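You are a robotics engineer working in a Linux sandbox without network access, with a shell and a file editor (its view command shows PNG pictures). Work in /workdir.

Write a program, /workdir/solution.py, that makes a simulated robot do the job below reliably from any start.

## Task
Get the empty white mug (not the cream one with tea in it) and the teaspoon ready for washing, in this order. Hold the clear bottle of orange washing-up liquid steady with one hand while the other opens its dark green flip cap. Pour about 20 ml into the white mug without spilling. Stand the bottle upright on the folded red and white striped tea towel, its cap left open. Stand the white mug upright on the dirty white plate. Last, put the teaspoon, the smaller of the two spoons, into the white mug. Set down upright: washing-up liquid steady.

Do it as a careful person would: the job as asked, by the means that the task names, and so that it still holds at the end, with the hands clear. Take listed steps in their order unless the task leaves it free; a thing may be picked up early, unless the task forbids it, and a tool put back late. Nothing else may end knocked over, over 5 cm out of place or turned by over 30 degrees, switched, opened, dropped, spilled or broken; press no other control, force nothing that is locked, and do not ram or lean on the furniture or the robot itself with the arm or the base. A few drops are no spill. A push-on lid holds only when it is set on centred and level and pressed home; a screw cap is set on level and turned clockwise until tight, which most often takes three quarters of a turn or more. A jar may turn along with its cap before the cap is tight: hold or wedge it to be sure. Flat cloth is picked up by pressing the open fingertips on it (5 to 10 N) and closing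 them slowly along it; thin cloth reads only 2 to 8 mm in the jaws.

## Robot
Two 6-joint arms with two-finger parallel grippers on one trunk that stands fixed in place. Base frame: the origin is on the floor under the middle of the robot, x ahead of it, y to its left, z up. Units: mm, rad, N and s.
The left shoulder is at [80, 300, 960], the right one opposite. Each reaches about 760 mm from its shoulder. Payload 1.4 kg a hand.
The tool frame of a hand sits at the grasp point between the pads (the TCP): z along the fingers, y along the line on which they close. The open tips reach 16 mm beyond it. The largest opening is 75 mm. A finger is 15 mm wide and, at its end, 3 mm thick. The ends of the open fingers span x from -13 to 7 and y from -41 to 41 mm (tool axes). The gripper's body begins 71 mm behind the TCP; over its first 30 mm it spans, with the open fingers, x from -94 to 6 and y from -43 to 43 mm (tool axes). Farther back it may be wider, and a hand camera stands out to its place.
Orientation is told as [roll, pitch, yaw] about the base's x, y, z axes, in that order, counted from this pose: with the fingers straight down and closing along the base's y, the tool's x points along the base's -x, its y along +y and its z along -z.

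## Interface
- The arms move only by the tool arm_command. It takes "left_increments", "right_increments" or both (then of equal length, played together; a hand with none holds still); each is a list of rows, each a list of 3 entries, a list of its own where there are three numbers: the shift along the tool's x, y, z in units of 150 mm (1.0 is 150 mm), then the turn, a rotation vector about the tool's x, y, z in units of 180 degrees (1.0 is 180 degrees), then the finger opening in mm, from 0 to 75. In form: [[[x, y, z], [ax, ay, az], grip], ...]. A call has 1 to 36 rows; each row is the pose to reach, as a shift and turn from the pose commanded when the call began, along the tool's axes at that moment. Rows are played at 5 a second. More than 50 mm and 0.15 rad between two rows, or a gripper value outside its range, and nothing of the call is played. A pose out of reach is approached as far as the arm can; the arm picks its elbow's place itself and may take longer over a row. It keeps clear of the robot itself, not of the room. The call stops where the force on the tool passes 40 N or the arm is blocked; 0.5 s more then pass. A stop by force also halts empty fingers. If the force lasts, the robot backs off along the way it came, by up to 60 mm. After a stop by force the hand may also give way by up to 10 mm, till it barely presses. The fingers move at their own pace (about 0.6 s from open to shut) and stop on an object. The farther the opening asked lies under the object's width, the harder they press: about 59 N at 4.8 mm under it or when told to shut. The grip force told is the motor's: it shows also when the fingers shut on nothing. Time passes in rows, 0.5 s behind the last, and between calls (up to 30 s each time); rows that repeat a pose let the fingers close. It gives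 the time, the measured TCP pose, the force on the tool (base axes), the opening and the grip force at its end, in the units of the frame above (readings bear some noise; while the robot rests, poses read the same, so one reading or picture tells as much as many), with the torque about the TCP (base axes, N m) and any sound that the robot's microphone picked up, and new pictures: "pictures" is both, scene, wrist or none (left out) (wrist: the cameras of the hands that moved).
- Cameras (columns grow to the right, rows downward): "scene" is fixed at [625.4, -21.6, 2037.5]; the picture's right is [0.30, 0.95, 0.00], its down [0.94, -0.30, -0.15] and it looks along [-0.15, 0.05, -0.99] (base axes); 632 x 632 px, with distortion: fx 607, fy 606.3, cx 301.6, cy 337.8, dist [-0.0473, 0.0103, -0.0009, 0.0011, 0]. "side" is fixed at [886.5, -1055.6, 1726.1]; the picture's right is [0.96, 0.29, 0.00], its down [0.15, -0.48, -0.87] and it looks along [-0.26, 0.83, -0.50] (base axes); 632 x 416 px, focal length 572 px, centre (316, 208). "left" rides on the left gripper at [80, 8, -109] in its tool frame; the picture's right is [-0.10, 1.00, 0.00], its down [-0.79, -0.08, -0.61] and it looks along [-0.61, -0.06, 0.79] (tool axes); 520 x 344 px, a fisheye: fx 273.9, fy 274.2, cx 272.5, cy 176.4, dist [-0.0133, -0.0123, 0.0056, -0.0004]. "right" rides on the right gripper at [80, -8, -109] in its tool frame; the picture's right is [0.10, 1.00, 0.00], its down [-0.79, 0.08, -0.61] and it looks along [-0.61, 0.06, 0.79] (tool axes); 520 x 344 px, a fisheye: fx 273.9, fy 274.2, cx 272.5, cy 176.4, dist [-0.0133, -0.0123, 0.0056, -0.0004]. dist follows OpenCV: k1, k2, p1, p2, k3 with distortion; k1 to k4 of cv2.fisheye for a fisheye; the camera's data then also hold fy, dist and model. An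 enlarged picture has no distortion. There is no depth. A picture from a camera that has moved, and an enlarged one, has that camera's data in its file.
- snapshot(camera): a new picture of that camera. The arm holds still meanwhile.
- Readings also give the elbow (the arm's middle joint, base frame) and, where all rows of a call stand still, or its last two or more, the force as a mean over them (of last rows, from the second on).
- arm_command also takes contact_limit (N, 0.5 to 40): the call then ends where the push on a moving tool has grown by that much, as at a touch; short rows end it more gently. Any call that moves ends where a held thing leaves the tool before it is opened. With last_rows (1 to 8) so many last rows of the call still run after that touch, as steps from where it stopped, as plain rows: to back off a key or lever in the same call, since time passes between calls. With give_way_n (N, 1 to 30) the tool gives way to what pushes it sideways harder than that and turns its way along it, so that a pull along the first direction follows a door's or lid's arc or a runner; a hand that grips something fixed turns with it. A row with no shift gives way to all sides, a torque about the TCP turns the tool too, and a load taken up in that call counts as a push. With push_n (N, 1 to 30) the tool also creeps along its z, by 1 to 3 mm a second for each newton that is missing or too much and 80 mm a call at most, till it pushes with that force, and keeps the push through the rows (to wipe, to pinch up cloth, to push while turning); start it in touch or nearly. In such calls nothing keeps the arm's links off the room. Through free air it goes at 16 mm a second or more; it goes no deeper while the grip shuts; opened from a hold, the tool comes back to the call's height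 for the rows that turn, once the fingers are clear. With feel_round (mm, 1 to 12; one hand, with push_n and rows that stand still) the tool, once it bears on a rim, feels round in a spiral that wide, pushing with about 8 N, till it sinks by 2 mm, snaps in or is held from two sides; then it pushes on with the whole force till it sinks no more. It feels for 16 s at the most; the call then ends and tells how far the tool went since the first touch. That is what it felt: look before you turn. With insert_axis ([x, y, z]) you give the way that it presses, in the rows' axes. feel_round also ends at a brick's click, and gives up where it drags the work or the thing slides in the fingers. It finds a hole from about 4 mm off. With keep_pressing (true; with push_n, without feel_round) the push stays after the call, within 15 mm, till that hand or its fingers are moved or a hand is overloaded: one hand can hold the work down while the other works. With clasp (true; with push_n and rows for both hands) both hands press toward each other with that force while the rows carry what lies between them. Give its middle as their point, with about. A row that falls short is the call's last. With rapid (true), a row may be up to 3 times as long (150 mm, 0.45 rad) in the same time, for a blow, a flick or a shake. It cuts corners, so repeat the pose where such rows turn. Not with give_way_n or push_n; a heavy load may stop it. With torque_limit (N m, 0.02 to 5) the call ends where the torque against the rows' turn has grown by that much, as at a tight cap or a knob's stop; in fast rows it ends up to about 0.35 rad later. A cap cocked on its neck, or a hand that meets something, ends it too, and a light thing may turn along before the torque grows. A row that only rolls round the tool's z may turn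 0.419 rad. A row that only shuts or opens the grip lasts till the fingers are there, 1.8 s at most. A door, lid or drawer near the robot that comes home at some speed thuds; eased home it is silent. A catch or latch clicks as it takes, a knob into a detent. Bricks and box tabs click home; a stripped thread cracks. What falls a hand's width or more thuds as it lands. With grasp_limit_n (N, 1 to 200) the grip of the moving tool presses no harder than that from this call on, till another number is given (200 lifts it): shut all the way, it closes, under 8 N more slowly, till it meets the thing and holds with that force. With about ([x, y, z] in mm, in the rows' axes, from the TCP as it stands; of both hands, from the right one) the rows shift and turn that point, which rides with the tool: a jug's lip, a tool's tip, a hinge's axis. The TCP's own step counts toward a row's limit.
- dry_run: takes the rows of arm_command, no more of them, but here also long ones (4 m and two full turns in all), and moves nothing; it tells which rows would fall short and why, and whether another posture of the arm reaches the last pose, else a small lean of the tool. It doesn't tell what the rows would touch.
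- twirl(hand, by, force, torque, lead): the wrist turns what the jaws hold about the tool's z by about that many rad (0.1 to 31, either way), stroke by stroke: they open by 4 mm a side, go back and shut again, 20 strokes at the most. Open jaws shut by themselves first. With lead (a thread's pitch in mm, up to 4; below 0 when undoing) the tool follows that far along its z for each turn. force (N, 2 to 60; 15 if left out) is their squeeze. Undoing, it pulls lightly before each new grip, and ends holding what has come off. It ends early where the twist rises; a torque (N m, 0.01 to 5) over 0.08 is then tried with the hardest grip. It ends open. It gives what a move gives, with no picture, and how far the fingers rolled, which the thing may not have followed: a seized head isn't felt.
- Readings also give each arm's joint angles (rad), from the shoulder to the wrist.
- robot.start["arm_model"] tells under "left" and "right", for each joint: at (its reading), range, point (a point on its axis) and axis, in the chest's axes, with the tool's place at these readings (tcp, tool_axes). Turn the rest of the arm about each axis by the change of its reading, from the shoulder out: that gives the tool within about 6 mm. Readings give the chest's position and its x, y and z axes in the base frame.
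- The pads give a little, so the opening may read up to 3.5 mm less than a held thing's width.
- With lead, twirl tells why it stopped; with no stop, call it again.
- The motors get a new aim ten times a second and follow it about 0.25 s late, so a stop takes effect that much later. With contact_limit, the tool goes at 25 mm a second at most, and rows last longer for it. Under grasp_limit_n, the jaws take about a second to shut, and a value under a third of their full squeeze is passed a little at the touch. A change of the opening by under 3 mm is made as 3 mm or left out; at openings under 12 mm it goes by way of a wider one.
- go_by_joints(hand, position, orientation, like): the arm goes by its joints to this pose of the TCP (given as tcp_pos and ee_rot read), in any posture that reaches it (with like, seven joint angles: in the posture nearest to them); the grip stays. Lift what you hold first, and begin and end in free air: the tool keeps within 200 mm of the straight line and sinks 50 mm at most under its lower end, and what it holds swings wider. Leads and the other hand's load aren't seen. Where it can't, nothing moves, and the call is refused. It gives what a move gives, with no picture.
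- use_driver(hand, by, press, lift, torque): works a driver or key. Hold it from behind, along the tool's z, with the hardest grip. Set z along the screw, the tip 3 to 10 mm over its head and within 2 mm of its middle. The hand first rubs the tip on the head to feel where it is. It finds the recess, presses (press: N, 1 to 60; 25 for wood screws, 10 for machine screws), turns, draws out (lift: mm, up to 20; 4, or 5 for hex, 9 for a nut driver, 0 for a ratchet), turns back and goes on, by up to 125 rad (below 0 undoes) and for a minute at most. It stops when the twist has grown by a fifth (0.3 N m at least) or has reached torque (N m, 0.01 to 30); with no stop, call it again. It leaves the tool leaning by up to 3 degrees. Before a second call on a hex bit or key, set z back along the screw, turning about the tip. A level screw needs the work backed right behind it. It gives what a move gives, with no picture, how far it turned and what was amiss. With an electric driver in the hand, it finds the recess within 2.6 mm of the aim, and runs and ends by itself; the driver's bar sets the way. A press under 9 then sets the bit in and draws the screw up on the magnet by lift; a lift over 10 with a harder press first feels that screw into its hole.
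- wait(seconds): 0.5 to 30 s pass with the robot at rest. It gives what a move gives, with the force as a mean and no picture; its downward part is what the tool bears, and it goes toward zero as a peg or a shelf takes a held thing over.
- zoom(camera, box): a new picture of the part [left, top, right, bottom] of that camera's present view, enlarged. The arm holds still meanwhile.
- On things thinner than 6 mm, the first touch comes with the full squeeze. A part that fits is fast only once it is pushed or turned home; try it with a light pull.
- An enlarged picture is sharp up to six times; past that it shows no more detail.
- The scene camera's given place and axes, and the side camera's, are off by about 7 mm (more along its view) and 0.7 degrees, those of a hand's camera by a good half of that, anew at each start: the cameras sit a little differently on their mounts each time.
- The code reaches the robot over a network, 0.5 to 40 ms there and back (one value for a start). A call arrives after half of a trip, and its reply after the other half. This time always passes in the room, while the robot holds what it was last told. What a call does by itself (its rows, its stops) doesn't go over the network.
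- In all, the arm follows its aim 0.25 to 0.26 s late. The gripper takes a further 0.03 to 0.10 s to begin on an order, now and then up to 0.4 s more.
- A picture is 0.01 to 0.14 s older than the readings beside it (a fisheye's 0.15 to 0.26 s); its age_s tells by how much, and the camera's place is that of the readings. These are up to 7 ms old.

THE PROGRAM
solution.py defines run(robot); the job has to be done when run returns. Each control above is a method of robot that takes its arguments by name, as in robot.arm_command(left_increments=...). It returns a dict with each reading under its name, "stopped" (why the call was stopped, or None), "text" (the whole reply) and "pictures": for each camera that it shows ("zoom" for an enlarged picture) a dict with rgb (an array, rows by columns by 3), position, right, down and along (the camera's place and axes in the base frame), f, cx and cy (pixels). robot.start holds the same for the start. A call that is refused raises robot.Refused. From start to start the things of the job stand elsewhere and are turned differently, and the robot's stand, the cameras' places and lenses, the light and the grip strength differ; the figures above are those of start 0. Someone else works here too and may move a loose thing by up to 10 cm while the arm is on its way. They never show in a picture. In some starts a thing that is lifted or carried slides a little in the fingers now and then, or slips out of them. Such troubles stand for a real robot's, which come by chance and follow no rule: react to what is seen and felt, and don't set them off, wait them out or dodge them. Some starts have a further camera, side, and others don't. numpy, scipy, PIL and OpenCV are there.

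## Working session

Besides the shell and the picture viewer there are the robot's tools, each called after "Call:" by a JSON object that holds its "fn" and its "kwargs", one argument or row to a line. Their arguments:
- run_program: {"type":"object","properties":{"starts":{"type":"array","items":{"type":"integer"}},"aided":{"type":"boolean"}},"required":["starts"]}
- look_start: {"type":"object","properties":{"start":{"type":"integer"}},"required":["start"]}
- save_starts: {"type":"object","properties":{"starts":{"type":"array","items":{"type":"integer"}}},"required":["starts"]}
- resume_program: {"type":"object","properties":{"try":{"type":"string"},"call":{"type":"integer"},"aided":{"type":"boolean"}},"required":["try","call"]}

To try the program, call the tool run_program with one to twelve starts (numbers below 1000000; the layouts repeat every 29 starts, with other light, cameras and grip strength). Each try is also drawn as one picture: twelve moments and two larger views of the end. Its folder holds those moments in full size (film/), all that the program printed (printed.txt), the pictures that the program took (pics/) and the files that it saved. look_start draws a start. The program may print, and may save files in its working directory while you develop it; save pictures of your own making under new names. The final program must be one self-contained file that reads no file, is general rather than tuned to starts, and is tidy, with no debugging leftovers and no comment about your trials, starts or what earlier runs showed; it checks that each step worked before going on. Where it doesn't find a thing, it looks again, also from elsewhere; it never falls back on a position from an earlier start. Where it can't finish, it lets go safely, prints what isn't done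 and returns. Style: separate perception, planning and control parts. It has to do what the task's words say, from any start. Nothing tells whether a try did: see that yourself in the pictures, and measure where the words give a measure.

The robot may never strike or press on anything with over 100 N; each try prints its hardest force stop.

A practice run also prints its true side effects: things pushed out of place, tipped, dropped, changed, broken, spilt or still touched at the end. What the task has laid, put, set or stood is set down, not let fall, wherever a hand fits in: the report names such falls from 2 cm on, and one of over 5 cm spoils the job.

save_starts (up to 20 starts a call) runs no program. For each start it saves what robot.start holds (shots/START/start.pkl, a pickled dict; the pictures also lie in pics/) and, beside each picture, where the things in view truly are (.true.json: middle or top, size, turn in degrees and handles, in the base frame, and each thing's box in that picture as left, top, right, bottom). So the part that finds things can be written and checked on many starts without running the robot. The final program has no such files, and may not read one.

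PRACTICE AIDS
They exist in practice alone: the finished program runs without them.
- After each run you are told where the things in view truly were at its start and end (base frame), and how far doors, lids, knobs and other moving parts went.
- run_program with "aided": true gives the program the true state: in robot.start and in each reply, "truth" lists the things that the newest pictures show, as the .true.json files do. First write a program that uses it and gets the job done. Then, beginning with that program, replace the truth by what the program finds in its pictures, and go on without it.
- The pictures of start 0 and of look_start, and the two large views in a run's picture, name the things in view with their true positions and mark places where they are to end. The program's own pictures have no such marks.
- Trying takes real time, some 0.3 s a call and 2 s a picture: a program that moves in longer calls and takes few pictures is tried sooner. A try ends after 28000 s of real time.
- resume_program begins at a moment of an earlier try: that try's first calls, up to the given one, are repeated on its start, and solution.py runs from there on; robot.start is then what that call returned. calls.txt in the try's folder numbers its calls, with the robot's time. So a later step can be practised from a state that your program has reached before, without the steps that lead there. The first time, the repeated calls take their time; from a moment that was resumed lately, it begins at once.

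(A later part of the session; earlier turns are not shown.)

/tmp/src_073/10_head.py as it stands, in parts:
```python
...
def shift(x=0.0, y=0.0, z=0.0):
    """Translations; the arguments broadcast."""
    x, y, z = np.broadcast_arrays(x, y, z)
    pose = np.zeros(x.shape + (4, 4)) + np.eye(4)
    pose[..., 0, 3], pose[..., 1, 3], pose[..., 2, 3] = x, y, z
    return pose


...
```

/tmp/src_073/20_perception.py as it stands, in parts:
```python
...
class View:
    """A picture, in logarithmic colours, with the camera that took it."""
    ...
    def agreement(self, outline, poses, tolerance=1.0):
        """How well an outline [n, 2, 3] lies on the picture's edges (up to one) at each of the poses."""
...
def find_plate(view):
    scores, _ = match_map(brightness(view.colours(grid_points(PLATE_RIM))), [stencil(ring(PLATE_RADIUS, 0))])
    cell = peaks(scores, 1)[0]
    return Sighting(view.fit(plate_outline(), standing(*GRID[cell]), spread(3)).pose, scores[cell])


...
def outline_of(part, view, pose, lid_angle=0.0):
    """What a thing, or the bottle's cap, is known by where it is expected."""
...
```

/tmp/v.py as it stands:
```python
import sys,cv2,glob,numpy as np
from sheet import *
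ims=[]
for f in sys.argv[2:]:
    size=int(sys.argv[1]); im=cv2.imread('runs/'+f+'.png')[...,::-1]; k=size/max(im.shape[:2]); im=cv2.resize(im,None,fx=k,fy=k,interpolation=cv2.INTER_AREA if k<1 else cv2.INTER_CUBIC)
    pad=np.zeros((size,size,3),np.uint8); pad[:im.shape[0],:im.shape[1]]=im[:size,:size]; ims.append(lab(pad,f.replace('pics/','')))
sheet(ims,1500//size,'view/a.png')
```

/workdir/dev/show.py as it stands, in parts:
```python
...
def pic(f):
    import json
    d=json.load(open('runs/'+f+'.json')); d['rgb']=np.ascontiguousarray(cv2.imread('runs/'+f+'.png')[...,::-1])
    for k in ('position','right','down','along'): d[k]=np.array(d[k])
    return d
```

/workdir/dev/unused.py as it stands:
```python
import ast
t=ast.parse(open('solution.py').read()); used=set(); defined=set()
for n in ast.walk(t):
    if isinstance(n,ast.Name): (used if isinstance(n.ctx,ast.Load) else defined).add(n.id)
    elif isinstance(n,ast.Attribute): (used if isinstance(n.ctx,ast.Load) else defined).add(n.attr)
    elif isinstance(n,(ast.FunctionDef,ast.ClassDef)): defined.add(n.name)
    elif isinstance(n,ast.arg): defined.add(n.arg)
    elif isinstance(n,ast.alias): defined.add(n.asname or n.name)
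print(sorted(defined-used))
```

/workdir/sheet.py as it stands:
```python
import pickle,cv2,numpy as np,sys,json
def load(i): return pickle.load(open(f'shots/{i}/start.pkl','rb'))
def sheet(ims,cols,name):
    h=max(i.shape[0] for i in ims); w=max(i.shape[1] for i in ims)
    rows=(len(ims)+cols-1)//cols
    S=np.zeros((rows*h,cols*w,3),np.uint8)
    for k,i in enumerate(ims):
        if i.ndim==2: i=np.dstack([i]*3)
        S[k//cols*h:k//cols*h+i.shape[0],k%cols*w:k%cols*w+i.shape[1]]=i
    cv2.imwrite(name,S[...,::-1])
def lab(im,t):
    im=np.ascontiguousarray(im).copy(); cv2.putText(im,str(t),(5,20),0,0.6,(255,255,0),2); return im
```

```bash
cd /workdir && export PYTHONPATH=$PYTHONPATH:.:dev && cat > dev/t_cf.py <<'E'
exec(open('dev/t_s6.py').read().split("ims=[]")[0])
for run,a,bs in (('074_start15089','007',('000','070')),):
    ov=View(pic(f'{run}/pics/{a}_scene')); P=find_plate(ov).pose
    for b in bs:
        v=View(pic(f'{run}/pics/{b}_scene'))
        for d in (0,1,2,3,4):
            Q=shift(d,0)@P; o=outline_of('plate',v,Q); print(b,d,len(o),'%.2f %.2f'%(v.agreement(o,Q,1.5),ov.agreement(o,Q,1.5)))
E
python3 dev/t_cf.py; python3 -c "print([n%29 for n in (1004,2020,3007,5014,6016,8023,9010,12027,13016,14003,17020,18008)])"
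```

```text
000 0 96 0.88 0.88
000 1 96 0.87 0.87
000 2 96 0.84 0.84
000 3 96 0.79 0.79
000 4 96 0.73 0.73
070 0 96 -0.08 0.88
070 1 96 -0.08 0.87
070 2 96 -0.08 0.84
070 3 96 -0.07 0.79
070 4 96 -0.07 0.73
[18, 19, 20, 26, 13, 19, 20, 21, 24, 25, 26, 28]
```

Call:
{"fn": "run_program", "kwargs": {
  "starts": [2020,3007,12027,14523,5014,20301,26117,1004,37712,6016,18008,87000]
}}

```text
start 2020: the program ran to its end; ended at 360 s after 277 calls; force stops 0; side effects: none; picture: runs/076_start2020/film.png
truly, at the start (base frame, mm): washing-up liquid bottle middle [560.0, 196.0, 1007.0], turned 38.0 degrees; flip lid middle [561.0, 195.0, 1118.0], turned to -0.0 degrees (shut 0.0, open 150.0); mug middle [503.0, 405.0, 947.0], turned 166.0 degrees; folded tea towel middle [764.0, 24.0, 908.0], turned -99.0 degrees; side plate middle [497.0, -120.0, 910.0], turned -119.0 degrees; teaspoon middle [549.0, -367.0, 907.0], turned -84.0 degrees; cutlery drawer middle [609.0, 150.0, 754.0], slid to 0.0 (shut 0.0, open 400.0); tumbler middle [600.0, -570.0, 946.0], turned -90.0 degrees; food cupboard door middle [424.0, -351.0, 503.0], turned to 0.0 degrees (shut 0.0, open 100.0); utensil drawer middle [608.0, 150.0, 600.0], slid to 0.0 (shut 0.0, open 400.0); mug middle [740.0, -370.0, 947.0], turned -125.0 degrees
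truly, at the end (base frame, mm): washing-up liquid bottle middle [746.0, 32.0, 1023.0], turned 160.0 degrees; flip lid middle [736.0, 7.0, 1138.0], turned to 137.9 degrees (shut 0.0, open 150.0); mug middle [477.0, -119.0, 954.0], turned 164.0 degrees; folded tea towel middle [764.0, 24.0, 908.0], turned -99.0 degrees; side plate middle [497.0, -120.0, 910.0], turned -119.0 degrees; teaspoon middle [508.0, -108.0, 977.0], turned -138.0 degrees
truly, parts that move: flip lid turns from 0 (shut) to 150 (open) degrees: -0 at the start, -0 to 137.9 on the way, 137.9 at the end; cutlery drawer slides from 0 (shut) to 400 (open) mm: 0 at the start, 0 to 0 on the way, 0 at the end; food cupboard door turns from 0 (shut) to 100 (open) degrees: 0 at the start, 0 to 0 on the way, 0 at the end; utensil drawer slides from 0 (shut) to 400 (open) mm: 0 at the start, 0 to 0 on the way, 0 at the end; kettle lid turns from 0 (shut) to 82 (open) degrees: -0 at the start, -0 to -0 on the way, -0 at the end; kettle switch turns from 0 (shut) to 14 (open) degrees: 0 at the start, 0 to 0 on the way, 0 at the end

start 3007: the program ran to its end; ended at 246 s after 195 calls; force stops 0; side effects: none; picture: runs/076_start3007/film.png
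truly, at the start (base frame, mm): washing-up liquid bottle middle [509.0, 217.0, 1007.0], turned 164.0 degrees; flip lid middle [509.0, 218.0, 1118.0], turned to -0.0 degrees (shut 0.0, open 150.0); mug middle [482.0, 412.0, 947.0], turned 120.0 degrees; folded tea towel middle [771.0, 70.0, 908.0], turned -3.0 degrees; side plate middle [480.0, -70.0, 910.0], turned -90.0 degrees; teaspoon middle [512.0, -228.0, 907.0], turned 10.0 degrees; cutlery drawer middle [559.0, 200.0, 754.0], slid to 0.0 (shut 0.0, open 400.0); tumbler middle [550.0, -520.0, 946.0], turned -90.0 degrees; food cupboard door middle [374.0, -301.0, 503.0], turned to 0.0 degrees (shut 0.0, open 100.0); utensil drawer middle [558.0, 200.0, 600.0], slid to 0.0 (shut 0.0, open 400.0); mug middle [690.0, -320.0, 947.0], turned -125.0 degrees; spoon middle [705.0, 385.0, 909.0], turned -16.0 degrees; mug middle [730.0, -160.0, 947.0], turned -70.0 degrees
truly, at the end (base frame, mm): washing-up liquid bottle middle [765.0, 80.0, 1023.0], turned 158.0 degrees; flip lid middle [755.0, 55.0, 1137.0], turned to 139.8 degrees (shut 0.0, open 150.0); mug middle [473.0, -54.0, 954.0], turned 121.0 degrees; folded tea towel middle [774.0, 69.0, 908.0], turned -3.0 degrees; side plate middle [480.0, -70.0, 910.0], turned -90.0 degrees; teaspoon middle [463.0, -55.0, 979.0], turned -23.0 degrees; tumbler middle [550.0, -520.0, 946.0], turned -90.0 degrees; mug middle [690.0, -320.0, 947.0], turned -125.0 degrees
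truly, parts that move: flip lid turns from 0 (shut) to 150 (open) degrees: -0 at the start, -0 to 139.8 on the way, 139.8 at the end; cutlery drawer slides from 0 (shut) to 400 (open) mm: 0 at the start, 0 to 0 on the way, 0 at the end; food cupboard door turns from 0 (shut) to 100 (open) degrees: 0 at the start, 0 to 0 on the way, 0 at the end; utensil drawer slides from 0 (shut) to 400 (open) mm: 0 at the start, 0 to 0 on the way, 0 at the end; kettle lid turns from 0 (shut) to 82 (open) degrees: -0 at the start, -0 to -0 on the way, -0 at the end; kettle switch turns from 0 (shut) to 14 (open) degrees: 0 at the start, 0 to 0 on the way, 0 at the end

start 12027: the program ran to its end; ended at 457 s after 344 calls; force stops 0; side effects: none; picture: runs/076_start12027/film.png
truly, at the start (base frame, mm): washing-up liquid bottle middle [519.0, 217.0, 1007.0], turned 103.0 degrees; flip lid middle [520.0, 217.0, 1118.0], turned to -0.0 degrees (shut 0.0, open 150.0); mug middle [579.0, 368.0, 947.0], turned 73.0 degrees; folded tea towel middle [787.0, 75.0, 908.0], turned 90.0 degrees; side plate middle [601.0, -149.0, 910.0], turned 94.0 degrees; teaspoon middle [588.0, -361.0, 907.0], turned -115.0 degrees; cutlery drawer middle [659.0, 200.0, 754.0], slid to 0.0 (shut 0.0, open 400.0); tumbler middle [650.0, -520.0, 946.0], turned -90.0 degrees; food cupboard door middle [474.0, -301.0, 503.0], turned to 0.0 degrees (shut 0.0, open 100.0); utensil drawer middle [658.0, 200.0, 600.0], slid to 0.0 (shut 0.0, open 400.0); mug middle [790.0, -320.0, 947.0], turned -125.0 degrees; spoon middle [805.0, 385.0, 909.0], turned -16.0 degrees
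truly, at the end (base frame, mm): washing-up liquid bottle middle [771.0, 80.0, 1023.0], turned 161.0 degrees; flip lid middle [762.0, 53.0, 1135.0], turned to 150.0 degrees (shut 0.0, open 150.0); mug middle [607.0, -134.0, 954.0], turned 58.0 degrees; folded tea towel middle [791.0, 74.0, 908.0], turned 90.0 degrees; side plate middle [601.0, -149.0, 910.0], turned 94.0 degrees; teaspoon middle [620.0, -156.0, 979.0], turned 168.0 degrees
truly, parts that move: flip lid turns from 0 (shut) to 150 (open) degrees: -0 at the start, -0 to 150 on the way, 150 at the end; cutlery drawer slides from 0 (shut) to 400 (open) mm: 0 at the start, 0 to 0 on the way, 0 at the end; food cupboard door turns from 0 (shut) to 100 (open) degrees: 0 at the start, 0 to 0 on the way, 0 at the end; utensil drawer slides from 0 (shut) to 400 (open) mm: 0 at the start, 0 to 0 on the way, 0 at the end; kettle switch turns from 0 (shut) to 14 (open) degrees: 0 at the start, 0 to 0 on the way, 0 at the end; kettle lid turns from 0 (shut) to 82 (open) degrees: -0 at the start, -0 to -0 on the way, -0 at the end
Looking again, as the spoon has slipped.

start 14523: the program ran to its end; ended at 303 s after 235 calls; force stops 0; side effects: none; picture: runs/076_start14523/film.png
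truly, at the start (base frame, mm): washing-up liquid bottle middle [588.0, 99.0, 1007.0], turned -61.0 degrees; flip lid middle [587.0, 98.0, 1118.0], turned to -0.0 degrees (shut 0.0, open 150.0); mug middle [554.0, 238.0, 947.0], turned 169.0 degrees; folded tea towel middle [770.0, 2.0, 908.0], turned -27.0 degrees; side plate middle [487.0, -171.0, 910.0], turned -90.0 degrees; teaspoon middle [496.0, -377.0, 907.0], turned 89.0 degrees; cutlery drawer middle [609.0, 150.0, 754.0], slid to 0.0 (shut 0.0, open 400.0); tumbler middle [600.0, -570.0, 946.0], turned -90.0 degrees; food cupboard door middle [424.0, -351.0, 503.0], turned to 0.0 degrees (shut 0.0, open 100.0); utensil drawer middle [608.0, 150.0, 600.0], slid to 0.0 (shut 0.0, open 400.0); mug middle [740.0, -370.0, 947.0], turned -125.0 degrees
truly, at the end (base frame, mm): washing-up liquid bottle middle [748.0, -9.0, 1023.0], turned -155.0 degrees; flip lid middle [760.0, -35.0, 1135.0], turned to 148.1 degrees (shut 0.0, open 150.0); mug middle [461.0, -159.0, 954.0], turned 161.0 degrees; folded tea towel middle [771.0, 2.0, 908.0], turned -27.0 degrees; side plate middle [487.0, -171.0, 910.0], turned -90.0 degrees; teaspoon middle [492.0, -165.0, 974.0], turned -166.0 degrees
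truly, parts that move: flip lid turns from 0 (shut) to 150 (open) degrees: -0 at the start, -0 to 148.1 on the way, 148.1 at the end; cutlery drawer slides from 0 (shut) to 400 (open) mm: 0 at the start, 0 to 0 on the way, 0 at the end; food cupboard door turns from 0 (shut) to 100 (open) degrees: 0 at the start, 0 to 0 on the way, 0 at the end; utensil drawer slides from 0 (shut) to 400 (open) mm: 0 at the start, 0 to 0 on the way, 0 at the end; kettle lid turns from 0 (shut) to 82 (open) degrees: -0 at the start, -0 to -0 on the way, -0 at the end; kettle switch turns from 0 (shut) to 14 (open) degrees: 0 at the start, 0 to 0 on the way, 0 at the end

start 5014: the program ran to its end; ended at 295 s after 236 calls; force stops 0; side effects: none; picture: runs/076_start5014/film.png
truly, at the start (base frame, mm): washing-up liquid bottle middle [536.0, 84.0, 1007.0], turned 113.0 degrees; flip lid middle [537.0, 84.0, 1118.0], turned to -0.0 degrees (shut 0.0, open 150.0); mug middle [408.0, 258.0, 947.0], turned -147.0 degrees; folded tea towel middle [697.0, -6.0, 908.0], turned 158.0 degrees; side plate middle [448.0, -124.0, 910.0], turned -68.0 degrees; teaspoon middle [497.0, -314.0, 907.0], turned 150.0 degrees; cutlery drawer middle [559.0, 150.0, 754.0], slid to 0.0 (shut 0.0, open 400.0); tumbler middle [550.0, -570.0, 946.0], turned -90.0 degrees; food cupboard door middle [374.0, -351.0, 503.0], turned to 0.0 degrees (shut 0.0, open 100.0); mug middle [690.0, -370.0, 947.0], turned -125.0 degrees; mug middle [730.0, -210.0, 947.0], turned -70.0 degrees; spoon middle [705.0, 335.0, 909.0], turned -16.0 degrees; utensil drawer middle [558.0, 150.0, 600.0], slid to 0.0 (shut 0.0, open 400.0)
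truly, at the end (base frame, mm): washing-up liquid bottle middle [688.0, -20.0, 1023.0], turned -123.0 degrees; flip lid middle [711.0, -35.0, 1136.0], turned to 146.8 degrees (shut 0.0, open 150.0); mug middle [427.0, -126.0, 954.0], turned -146.0 degrees; folded tea towel middle [698.0, -5.0, 908.0], turned 158.0 degrees; side plate middle [448.0, -124.0, 910.0], turned -68.0 degrees; teaspoon middle [457.0, -114.0, 974.0], turned -179.0 degrees
truly, parts that move: flip lid turns from 0 (shut) to 150 (open) degrees: -0 at the start, -0 to 146.8 on the way, 146.8 at the end; cutlery drawer slides from 0 (shut) to 400 (open) mm: 0 at the start, 0 to 0 on the way, 0 at the end; food cupboard door turns from 0 (shut) to 100 (open) degrees: 0 at the start, 0 to 0 on the way, 0 at the end; utensil drawer slides from 0 (shut) to 400 (open) mm: 0 at the start, 0 to 0 on the way, 0 at the end; kettle lid turns from 0 (shut) to 82 (open) degrees: -0 at the start, -0 to -0 on the way, -0 at the end; kettle switch turns from 0 (shut) to 14 (open) degrees: 0 at the start, 0 to 0 on the way, 0 at the end

start 20301: the program ran to its end; ended at 330 s after 254 calls; force stops 0; side effects: none; picture: runs/076_start20301/film.png
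truly, at the start (base frame, mm): washing-up liquid bottle middle [552.0, 100.0, 1007.0], turned 33.0 degrees; flip lid middle [553.0, 99.0, 1118.0], turned to -0.0 degrees (shut 0.0, open 150.0); mug middle [584.0, 368.0, 947.0], turned 82.0 degrees; folded tea towel middle [723.0, -13.0, 908.0], turned -165.0 degrees; side plate middle [500.0, -108.0, 910.0], turned 88.0 degrees; teaspoon middle [582.0, -306.0, 907.0], turned -173.0 degrees; cutlery drawer middle [609.0, 150.0, 754.0], slid to 0.0 (shut 0.0, open 400.0); food cupboard door middle [424.0, -351.0, 503.0], turned to 0.0 degrees (shut 0.0, open 100.0); tumbler middle [600.0, -570.0, 946.0], turned -90.0 degrees; utensil drawer middle [608.0, 150.0, 600.0], slid to 0.0 (shut 0.0, open 400.0)
truly, at the end (base frame, mm): washing-up liquid bottle middle [721.0, -7.0, 1023.0], turned 148.0 degrees; flip lid middle [706.0, -31.0, 1135.0], turned to 150.0 degrees (shut 0.0, open 150.0); mug middle [503.0, -89.0, 954.0], turned 69.0 degrees; folded tea towel middle [725.0, -14.0, 908.0], turned -164.0 degrees; side plate middle [500.0, -108.0, 910.0], turned 88.0 degrees; teaspoon middle [514.0, -108.0, 975.0], turned -179.0 degrees
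truly, parts that move: flip lid turns from 0 (shut) to 150 (open) degrees: -0 at the start, -0 to 150 on the way, 150 at the end; cutlery drawer slides from 0 (shut) to 400 (open) mm: 0 at the start, 0 to 0 on the way, 0 at the end; food cupboard door turns from 0 (shut) to 100 (open) degrees: 0 at the start, 0 to 0 on the way, 0 at the end; utensil drawer slides from 0 (shut) to 400 (open) mm: 0 at the start, 0 to 0 on the way, 0 at the end; kettle lid turns from 0 (shut) to 82 (open) degrees: -0 at the start, -0 to -0 on the way, -0 at the end; kettle switch turns from 0 (shut) to 14 (open) degrees: 0 at the start, 0 to 0 on the way, 0 at the end

start 26117: the program ran to its end; ended at 299 s after 233 calls; force stops 0; side effects: none; picture: runs/076_start26117/film.png
truly, at the start (base frame, mm): washing-up liquid bottle middle [486.0, 53.0, 1007.0], turned 41.0 degrees; flip lid middle [487.0, 52.0, 1118.0], turned to -0.0 degrees (shut 0.0, open 150.0); mug middle [497.0, 259.0, 947.0], turned -37.0 degrees; folded tea towel middle [755.0, -103.0, 908.0], turned -38.0 degrees; side plate middle [480.0, -183.0, 910.0], turned 85.0 degrees; teaspoon middle [573.0, -458.0, 907.0], turned 99.0 degrees; cutlery drawer middle [609.0, 50.0, 754.0], slid to 0.0 (shut 0.0, open 400.0); food cupboard door middle [424.0, -451.0, 503.0], turned to 0.0 degrees (shut 0.0, open 100.0)
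truly, at the end (base frame, mm): washing-up liquid bottle middle [753.0, -102.0, 1023.0], turned 43.0 degrees; flip lid middle [734.0, -82.0, 1135.0], turned to 148.8 degrees (shut 0.0, open 150.0); mug middle [487.0, -188.0, 954.0], turned -40.0 degrees; folded tea towel middle [756.0, -103.0, 908.0], turned -38.0 degrees; side plate middle [480.0, -183.0, 910.0], turned 85.0 degrees; teaspoon middle [495.0, -181.0, 978.0], turned 179.0 degrees
truly, parts that move: flip lid turns from 0 (shut) to 150 (open) degrees: -0 at the start, -0 to 148.8 on the way, 148.8 at the end; cutlery drawer slides from 0 (shut) to 400 (open) mm: 0 at the start, 0 to 0 on the way, 0 at the end; food cupboard door turns from 0 (shut) to 100 (open) degrees: 0 at the start, 0 to 0 on the way, 0 at the end; kettle lid turns from 0 (shut) to 82 (open) degrees: -0 at the start, -0 to -0 on the way, -0 at the end; kettle switch turns from 0 (shut) to 14 (open) degrees: 0 at the start, 0 to 0 on the way, 0 at the end; utensil drawer slides from 0 (shut) to 400 (open) mm: 0 at the start, 0 to 0 on the way, 0 at the end

start 1004: the program ran to its end; ended at 653 s after 406 calls; force stops 0; side effects: mug white tipped; picture: runs/076_start1004/film.png
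truly, at the start (base frame, mm): washing-up liquid bottle middle [528.0, -388.0, 1007.0], turned -11.0 degrees; flip lid middle [528.0, -389.0, 1118.0], turned to -0.0 degrees (shut 0.0, open 150.0); mug middle [689.0, -148.0, 947.0], turned 85.0 degrees; folded tea towel middle [585.0, -614.0, 908.0], turned -51.0 degrees; side plate middle [269.0, -577.0, 910.0], turned 140.0 degrees; teaspoon middle [119.0, -643.0, 907.0], turned -54.0 degrees; cutlery drawer middle [572.0, -360.0, 754.0], slid to 0.0 (shut 0.0, open 400.0); utensil drawer middle [572.0, -359.0, 600.0], slid to 0.0 (shut 0.0, open 400.0)
truly, at the end (base frame, mm): washing-up liquid bottle middle [581.0, -616.0, 1023.0], turned 5.0 degrees; flip lid middle [578.0, -588.0, 1135.0], turned to 150.0 degrees (shut 0.0, open 150.0); mug middle [713.0, -183.0, 945.0], turned 70.0 degrees; folded tea towel middle [586.0, -615.0, 908.0], turned -51.0 degrees; side plate middle [269.0, -577.0, 910.0], turned 140.0 degrees; teaspoon middle [119.0, -643.0, 907.0], turned -54.0 degrees
truly, parts that move: flip lid turns from 0 (shut) to 150 (open) degrees: -0 at the start, -0 to 150 on the way, 150 at the end; cutlery drawer slides from 0 (shut) to 400 (open) mm: 0 at the start, 0 to 0 on the way, 0 at the end; utensil drawer slides from 0 (shut) to 400 (open) mm: 0 at the start, 0 to 0 on the way, 0 at the end; kettle switch turns from 0 (shut) to 14 (open) degrees: 0 at the start, 0 to 0 on the way, 0 at the end; kettle lid turns from 0 (shut) to 82 (open) degrees: -0 at the start, -0 to -0 on the way, -0 at the end
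Looking again, as the mug has slipped.
Looking again, as the mug is not to be seen.
Looking again, as the mug is not to be seen.
Looking again, as the mug is not to be seen.
Looking again, as the mug is not to be seen.
Looking again, as the mug is not to be seen.
Looking again, as the mug is not to be seen.
Looking again, as the mug is not to be seen.
Looking again, as the mug is not to be seen.
Looking again, as the mug is not to be seen.
Looking again, as the mug is not to be seen.
Looking again, as the mug is not to be seen.
Not done: stand the mug on the plate; put the teaspoon into the mug

start 37712: the program ran to its end; ended at 502 s after 387 calls; force stops 0; side effects: none; picture: runs/076_start37712/film.png
truly, at the start (base frame, mm): washing-up liquid bottle middle [494.0, 99.0, 1007.0], turned 15.0 degrees; flip lid middle [494.0, 98.0, 1118.0], turned to -0.0 degrees (shut 0.0, open 150.0); mug middle [622.0, 328.0, 947.0], turned -149.0 degrees; folded tea towel middle [770.0, -30.0, 908.0], turned -90.0 degrees; side plate middle [580.0, -170.0, 910.0], turned -90.0 degrees; teaspoon middle [618.0, -335.0, 907.0], turned 165.0 degrees; cutlery drawer middle [659.0, 100.0, 754.0], slid to 0.0 (shut 0.0, open 400.0); food cupboard door middle [474.0, -401.0, 503.0], turned to 0.0 degrees (shut 0.0, open 100.0); tumbler middle [650.0, -620.0, 946.0], turned -90.0 degrees; mug middle [790.0, -420.0, 947.0], turned -125.0 degrees; mug middle [830.0, -260.0, 947.0], turned -70.0 degrees; utensil drawer middle [658.0, 100.0, 600.0], slid to 0.0 (shut 0.0, open 400.0); spoon middle [805.0, 285.0, 909.0], turned -16.0 degrees
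truly, at the end (base frame, mm): washing-up liquid bottle middle [757.0, -31.0, 1023.0], turned 16.0 degrees; flip lid middle [749.0, -5.0, 1136.0], turned to 146.5 degrees (shut 0.0, open 150.0); mug middle [583.0, -181.0, 954.0], turned -108.0 degrees; folded tea towel middle [772.0, -30.0, 908.0], turned -90.0 degrees; side plate middle [580.0, -170.0, 910.0], turned -90.0 degrees; teaspoon middle [607.0, -167.0, 976.0], turned 180.0 degrees
truly, parts that move: flip lid turns from 0 (shut) to 150 (open) degrees: -0 at the start, -0 to 146.5 on the way, 146.5 at the end; cutlery drawer slides from 0 (shut) to 400 (open) mm: 0 at the start, 0 to 0 on the way, 0 at the end; food cupboard door turns from 0 (shut) to 100 (open) degrees: 0 at the start, 0 to 0 on the way, 0 at the end; utensil drawer slides from 0 (shut) to 400 (open) mm: 0 at the start, 0 to 0 on the way, 0 at the end; kettle lid turns from 0 (shut) to 82 (open) degrees: -0 at the start, -0 to -0 on the way, -0 at the end; kettle switch turns from 0 (shut) to 14 (open) degrees: 0 at the start, 0 to 0 on the way, 0 at the end
Looking again, as the right hand does not see the spoon where it was.

start 6016: the program ran to its end; ended at 391 s after 284 calls; force stops 0; side effects: none; picture: runs/076_start6016/film.png
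truly, at the start (base frame, mm): washing-up liquid bottle middle [472.0, 160.0, 1007.0], turned 71.0 degrees; flip lid middle [473.0, 160.0, 1118.0], turned to -0.0 degrees (shut 0.0, open 150.0); mug middle [577.0, 282.0, 947.0], turned -168.0 degrees; folded tea towel middle [745.0, 8.0, 908.0], turned 165.0 degrees; side plate middle [530.0, -120.0, 910.0], turned -90.0 degrees; teaspoon middle [533.0, -391.0, 907.0], turned 87.0 degrees; cutlery drawer middle [609.0, 150.0, 754.0], slid to 0.0 (shut 0.0, open 400.0); tumbler middle [600.0, -570.0, 946.0], turned -90.0 degrees; food cupboard door middle [424.0, -351.0, 503.0], turned to 0.0 degrees (shut 0.0, open 100.0); utensil drawer middle [608.0, 150.0, 600.0], slid to 0.0 (shut 0.0, open 400.0); mug middle [740.0, -370.0, 947.0], turned -125.0 degrees
truly, at the end (base frame, mm): washing-up liquid bottle middle [734.0, 14.0, 1023.0], turned 175.0 degrees; flip lid middle [731.0, -13.0, 1136.0], turned to 145.4 degrees (shut 0.0, open 150.0); mug middle [503.0, -109.0, 954.0], turned -169.0 degrees; folded tea towel middle [748.0, 6.0, 908.0], turned 165.0 degrees; side plate middle [530.0, -120.0, 910.0], turned -90.0 degrees; teaspoon middle [521.0, -81.0, 977.0], turned -90.0 degrees
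truly, parts that move: flip lid turns from 0 (shut) to 150 (open) degrees: -0 at the start, -0 to 145.4 on the way, 145.4 at the end; cutlery drawer slides from 0 (shut) to 400 (open) mm: 0 at the start, 0 to 0 on the way, 0 at the end; food cupboard door turns from 0 (shut) to 100 (open) degrees: 0 at the start, 0 to 0 on the way, 0 at the end; utensil drawer slides from 0 (shut) to 400 (open) mm: 0 at the start, 0 to 0 on the way, 0 at the end; kettle lid turns from 0 (shut) to 82 (open) degrees: -0 at the start, -0 to -0 on the way, -0 at the end; kettle switch turns from 0 (shut) to 14 (open) degrees: 0 at the start, 0 to 0 on the way, 0 at the end

start 18008: the program ran to its end; ended at 391 s after 285 calls; force stops 0; side effects: none; picture: runs/076_start18008/film.png
truly, at the start (base frame, mm): washing-up liquid bottle middle [444.0, 179.0, 1007.0], turned 83.0 degrees; flip lid middle [445.0, 179.0, 1118.0], turned to -0.0 degrees (shut 0.0, open 150.0); mug middle [498.0, 360.0, 947.0], turned 118.0 degrees; folded tea towel middle [708.0, 32.0, 908.0], turned -176.0 degrees; side plate middle [468.0, -125.0, 910.0], turned 178.0 degrees; teaspoon middle [546.0, -293.0, 907.0], turned -7.0 degrees; cutlery drawer middle [609.0, 200.0, 754.0], slid to 0.0 (shut 0.0, open 400.0); tumbler middle [600.0, -520.0, 946.0], turned -90.0 degrees; food cupboard door middle [424.0, -301.0, 503.0], turned to 0.0 degrees (shut 0.0, open 100.0); utensil drawer middle [608.0, 200.0, 600.0], slid to 0.0 (shut 0.0, open 400.0); mug middle [740.0, -320.0, 947.0], turned -125.0 degrees
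truly, at the end (base frame, mm): washing-up liquid bottle middle [713.0, 37.0, 1023.0], turned 155.0 degrees; flip lid middle [701.0, 12.0, 1135.0], turned to 150.0 degrees (shut 0.0, open 150.0); mug middle [457.0, -106.0, 954.0], turned 117.0 degrees; folded tea towel middle [709.0, 32.0, 908.0], turned -176.0 degrees; side plate middle [468.0, -125.0, 910.0], turned 178.0 degrees; teaspoon middle [447.0, -113.0, 978.0], turned -5.0 degrees; tumbler middle [600.0, -520.0, 946.0], turned -90.0 degrees
truly, parts that move: flip lid turns from 0 (shut) to 150 (open) degrees: -0 at the start, -0 to 150 on the way, 150 at the end; cutlery drawer slides from 0 (shut) to 400 (open) mm: 0 at the start, 0 to 0 on the way, 0 at the end; food cupboard door turns from 0 (shut) to 100 (open) degrees: 0 at the start, 0 to 0 on the way, 0 at the end; utensil drawer slides from 0 (shut) to 400 (open) mm: 0 at the start, 0 to 0 on the way, 0 at the end; kettle lid turns from 0 (shut) to 82 (open) degrees: -0 at the start, -0 to -0 on the way, -0 at the end; kettle switch turns from 0 (shut) to 14 (open) degrees: 0 at the start, 0 to 0 on the way, 0 at the end

start 87000: the program ran to its end; ended at 289 s after 227 calls; force stops 0; side effects: none; picture: runs/076_start87000/film.png
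truly, at the start (base frame, mm): washing-up liquid bottle middle [597.0, 171.0, 1007.0], turned -101.0 degrees; flip lid middle [596.0, 171.0, 1118.0], turned to -0.0 degrees (shut 0.0, open 150.0); mug middle [479.0, 218.0, 947.0], turned 23.0 degrees; folded tea towel middle [761.0, 1.0, 908.0], turned 43.0 degrees; side plate middle [517.0, -78.0, 910.0], turned 10.0 degrees; teaspoon middle [453.0, -276.0, 907.0], turned -167.0 degrees; cutlery drawer middle [609.0, 150.0, 754.0], slid to 0.0 (shut 0.0, open 400.0); tumbler middle [600.0, -570.0, 946.0], turned -90.0 degrees; food cupboard door middle [424.0, -351.0, 503.0], turned to 0.0 degrees (shut 0.0, open 100.0); utensil drawer middle [608.0, 150.0, 600.0], slid to 0.0 (shut 0.0, open 400.0); mug middle [740.0, -370.0, 947.0], turned -125.0 degrees
truly, at the end (base frame, mm): washing-up liquid bottle middle [740.0, -2.0, 1023.0], turned -157.0 degrees; flip lid middle [751.0, -27.0, 1137.0], turned to 143.0 degrees (shut 0.0, open 150.0); mug middle [527.0, -67.0, 954.0], turned 26.0 degrees; folded tea towel middle [763.0, 2.0, 908.0], turned 43.0 degrees; side plate middle [517.0, -78.0, 910.0], turned 10.0 degrees; teaspoon middle [531.0, -74.0, 976.0], turned -176.0 degrees
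truly, parts that move: flip lid turns from 0 (shut) to 150 (open) degrees: -0 at the start, -0 to 143 on the way, 143 at the end; cutlery drawer slides from 0 (shut) to 400 (open) mm: 0 at the start, 0 to 0 on the way, 0 at the end; food cupboard door turns from 0 (shut) to 100 (open) degrees: 0 at the start, 0 to 0 on the way, 0 at the end; utensil drawer slides from 0 (shut) to 400 (open) mm: 0 at the start, 0 to 0 on the way, 0 at the end; kettle lid turns from 0 (shut) to 82 (open) degrees: -0 at the start, -0 to -0 on the way, -0 at the end; kettle switch turns from 0 (shut) to 14 (open) degrees: 0 at the start, 0 to 0 on the way, 0 at the end
```

```bash
cd /workdir && export PYTHONPATH=$PYTHONPATH:.:dev && cmp solution.py <(cat src/10_head.py src/20_perception.py src/30_planning.py src/40_control.py src/50_job.py) ; cp solution.py /tmp/solution_076.py; rm -rf /tmp/src_076; cp -r src /tmp/src_076; python3 dev/t_lv.py 076 && cp view/a.png view/b.png; ls runs/076_start1004/pics | grep png | sed 's/.png//' | tr '\n' ' ' | cut -c1-700; echo; sed -n 112,160p runs/076_start1004/calls.txt | tr '\n' ';'
```

```text
000_left 000_right 000_scene 000_side 006_scene 007_zoom 008_zoom 009_zoom 010_zoom 011_zoom 016_right 018_scene 022_right 026_right 031_right 060_left 063_zoom 070_zoom 088_zoom 095_scene 106_zoom 117_zoom 129_scene 141_scene 142_zoom 143_zoom 144_zoom 145_zoom 146_zoom 151_right 154_right 171_scene 172_zoom 173_zoom 176_left 181_left 186_right 188_zoom 192_right 195_zoom 197_scene 198_zoom 199_zoom 200_zoom 203_left 208_left 213_right 215_zoom 217_zoom 221_right 223_zoom 226_scene 227_zoom 228_zoom 231_left 236_left 240_right 242_zoom 247_right 249_zoom 251_scene 252_zoom 253_zoom 256_left 261_left 265_right 267_zoom 272_right 274_zoom 276_scene 277_zoom 278_zoom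 281_left 285_left 290_righ

112 144.2 s go_by_joints;113 144.9 s go_by_joints;114 145.6 s go_by_joints;115 146.3 s go_by_joints;116 147.0 s arm_command;117 148.3 s arm_command;118 150.4 s arm_command;119 151.2 s go_by_joints;120 155.4 s arm_command;121 155.4 s snapshot;122 156.3 s zoom;123 159.0 s zoom;124 161.6 s zoom;125 161.7 s zoom;126 161.7 s zoom;127 164.8 s arm_command;128 167.8 s arm_command;129 168.8 s wait;130 168.8 s snapshot;131 170.6 s arm_command;132 171.6 s wait;133 171.6 s snapshot;134 174.6 s arm_command;135 176.6 s arm_command;136 179.3 s arm_command;137 180.6 s arm_command;138 181.3 s go_by_joints;139 182.1 s go_by_joints;140 182.8 s go_by_joints;141 183.4 s go_by_joints;142 184.1 s go_by_joints;143 184.8 s go_by_joints;144 186.6 s arm_command;145 188.3 s arm_command;146 189.0 s go_by_joints;147 192.3 s arm_command;148 192.3 s snapshot;149 193.4 s zoom;150 196.1 s zoom;151 200.3 s arm_command;152 201.3 s wait;153 201.3 s snapshot;154 205.1 s arm_command;155 209.0 s arm_command;156 210.0 s wait;157 210.0 s snapshot;158 213.9 s arm_command;159 217.6 s arm_command;160 218.7 s wait;
```

View /workdir/view/b.png

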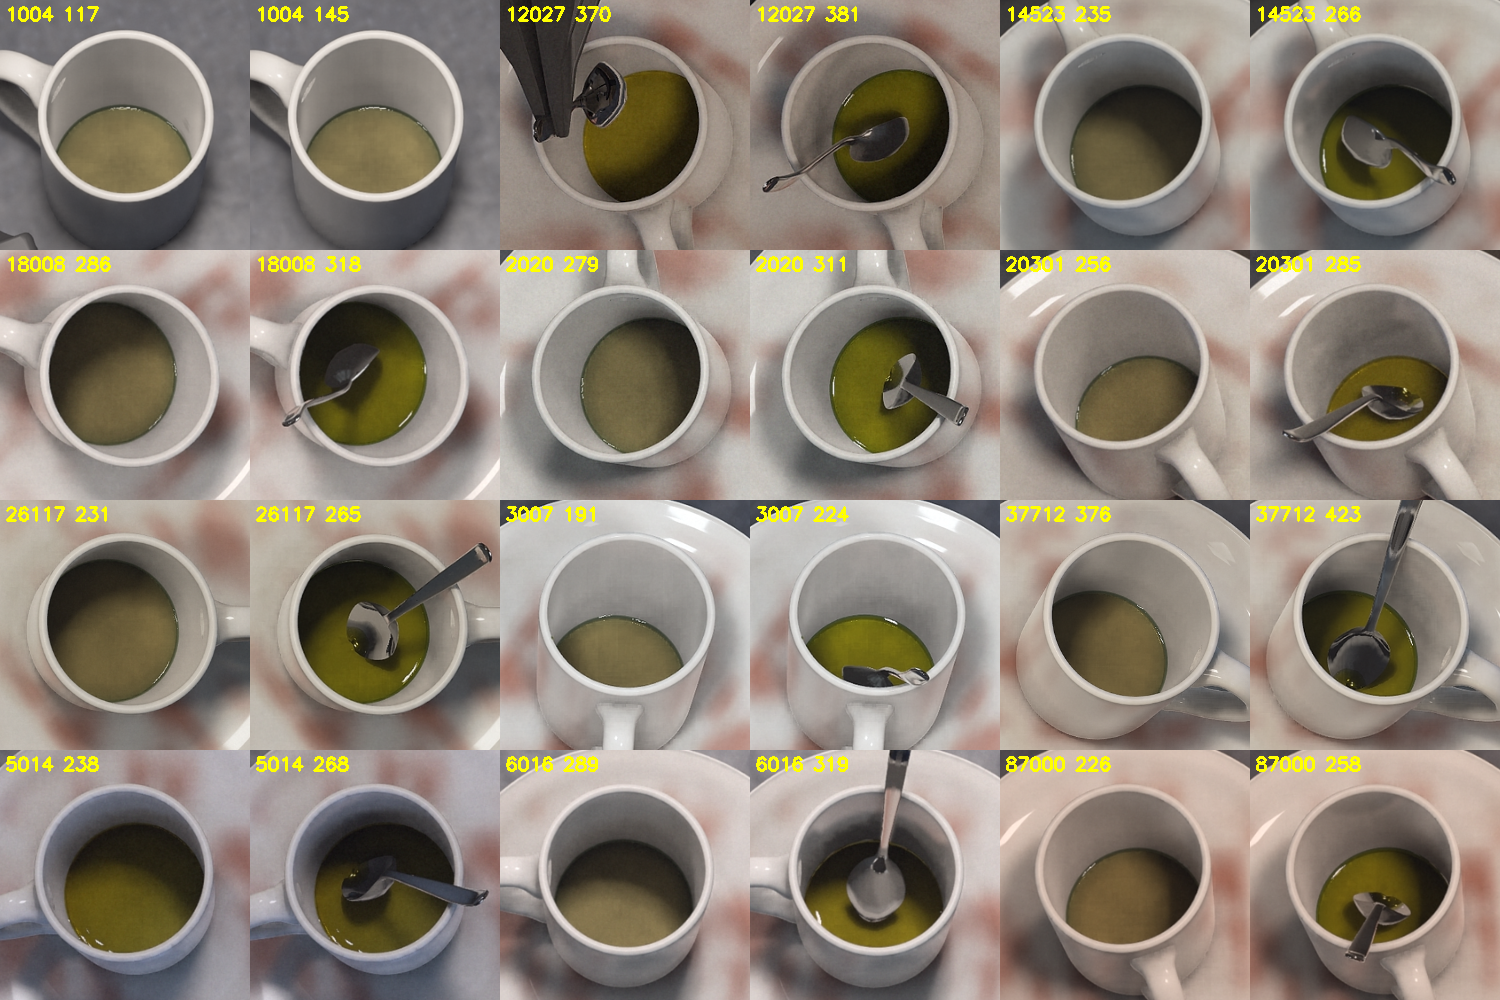

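View /workdir/runs/076_start1004/film.png

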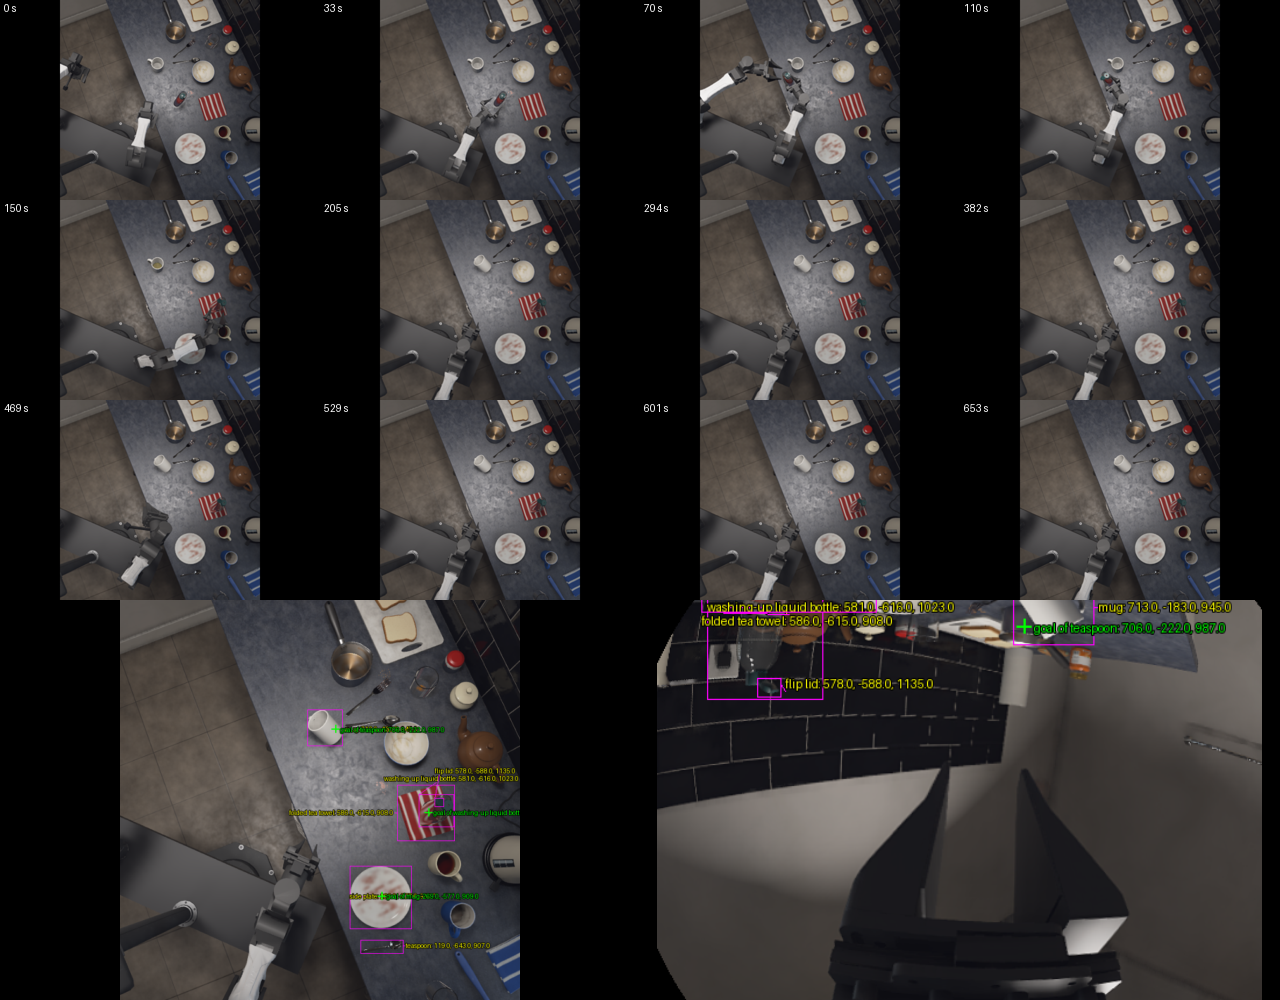

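```bash
cd /workdir && export PYTHONPATH=$PYTHONPATH:.:dev && python3 /tmp/v.py 500 076_start1004/pics/{145_zoom,154_right,172_zoom}; python3 dev/unused.py; echo "--- files/debug:"; grep -nE "open\(|pickle|truth|imwrite|np\.(load|save)|import (os|sys|time)" solution.py; echo "--- prints:"; grep -n "print(" solution.py; echo "--- trial words:"; grep -niE "\b(trial|tried|starts?|runs?|earlier|debug|todo)\b" solution.py | grep -E '#|"""' ; awk 'length>120' solution.py | wc -l; cmp solution.py /tmp/solution_076.py && echo same; ls runs/076_start87000 | tr '\n' ' '
```

```text
['_', '__bool__', '__init__']
--- files/debug:
--- prints:
1750:                print(f"Looking again, as {trouble}.")
1758:            print(f"The hands could not be cleared, as {trouble}.")
1759:        print("Not done:", "; ".join(step for step, _ in self.undone()))
--- trial words:
26:# A thing's frame has its origin where it stands. Its x runs along the bottle's wide side (the
319:        """What has changed since an earlier picture of the same part of the room."""
613:    """Where something like the teaspoon has come or gone since an earlier picture, whatever it lies on.
624:    Longer cutlery runs on beyond the shape's ends."""
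719:    """Whether something dark and as wide as the spoon's bowl has come beside a mug since an earlier picture."""
1189:    """unrest shakes up the choice of grasps, so that one that has failed is not tried over and over."""
1217:        """The merit of each run of hand poses [n, k, 4, 4] at a thing, by its room and its slack to the joints'
0
same
calls.txt film film.png pics printed.txt solution.py 
```

View /workdir/view/a.png

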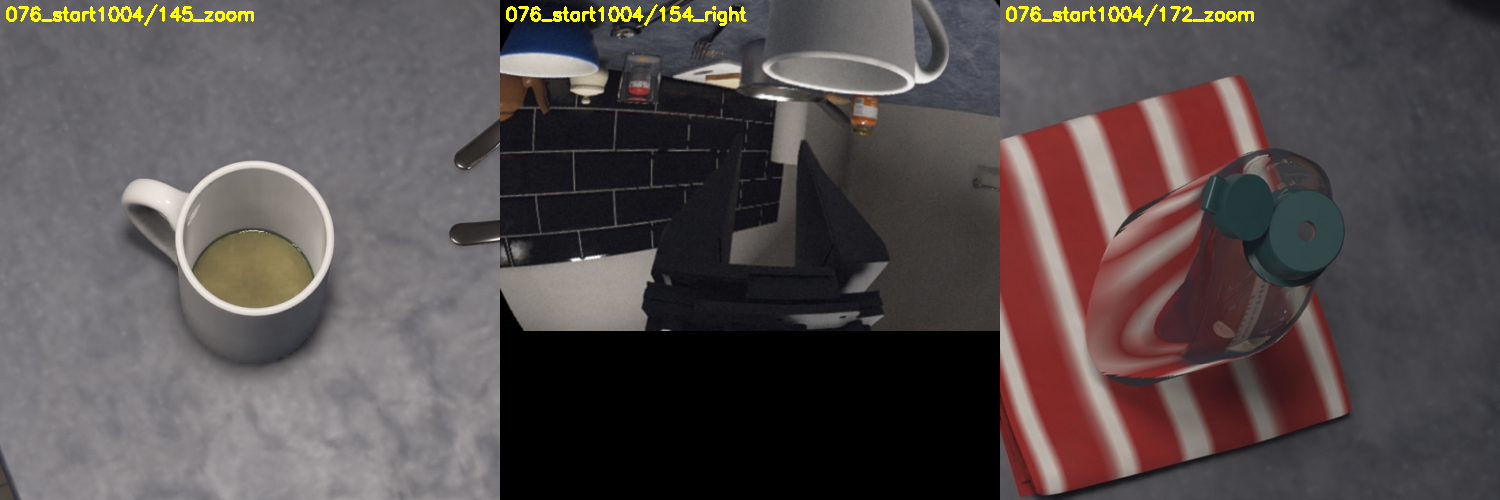

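```bash
cd /workdir && export PYTHONPATH=$PYTHONPATH:.:dev && cmp solution.py runs/076_start87000/solution.py && echo "solution.py is the version last run"; python3 - <<'E'
import glob,subprocess
a=['076_start1004/pics/173_zoom']
for s in (2020,3007,12027,14523,5014,20301,26117,37712,6016,18008,87000):
    a.append(sorted(glob.glob(f'runs/076_start{s}/pics/*_scene.png'))[-1][5:-4])
subprocess.run(['python3','/tmp/v.py','375']+a)
E
```

```text
solution.py is the version last run
```

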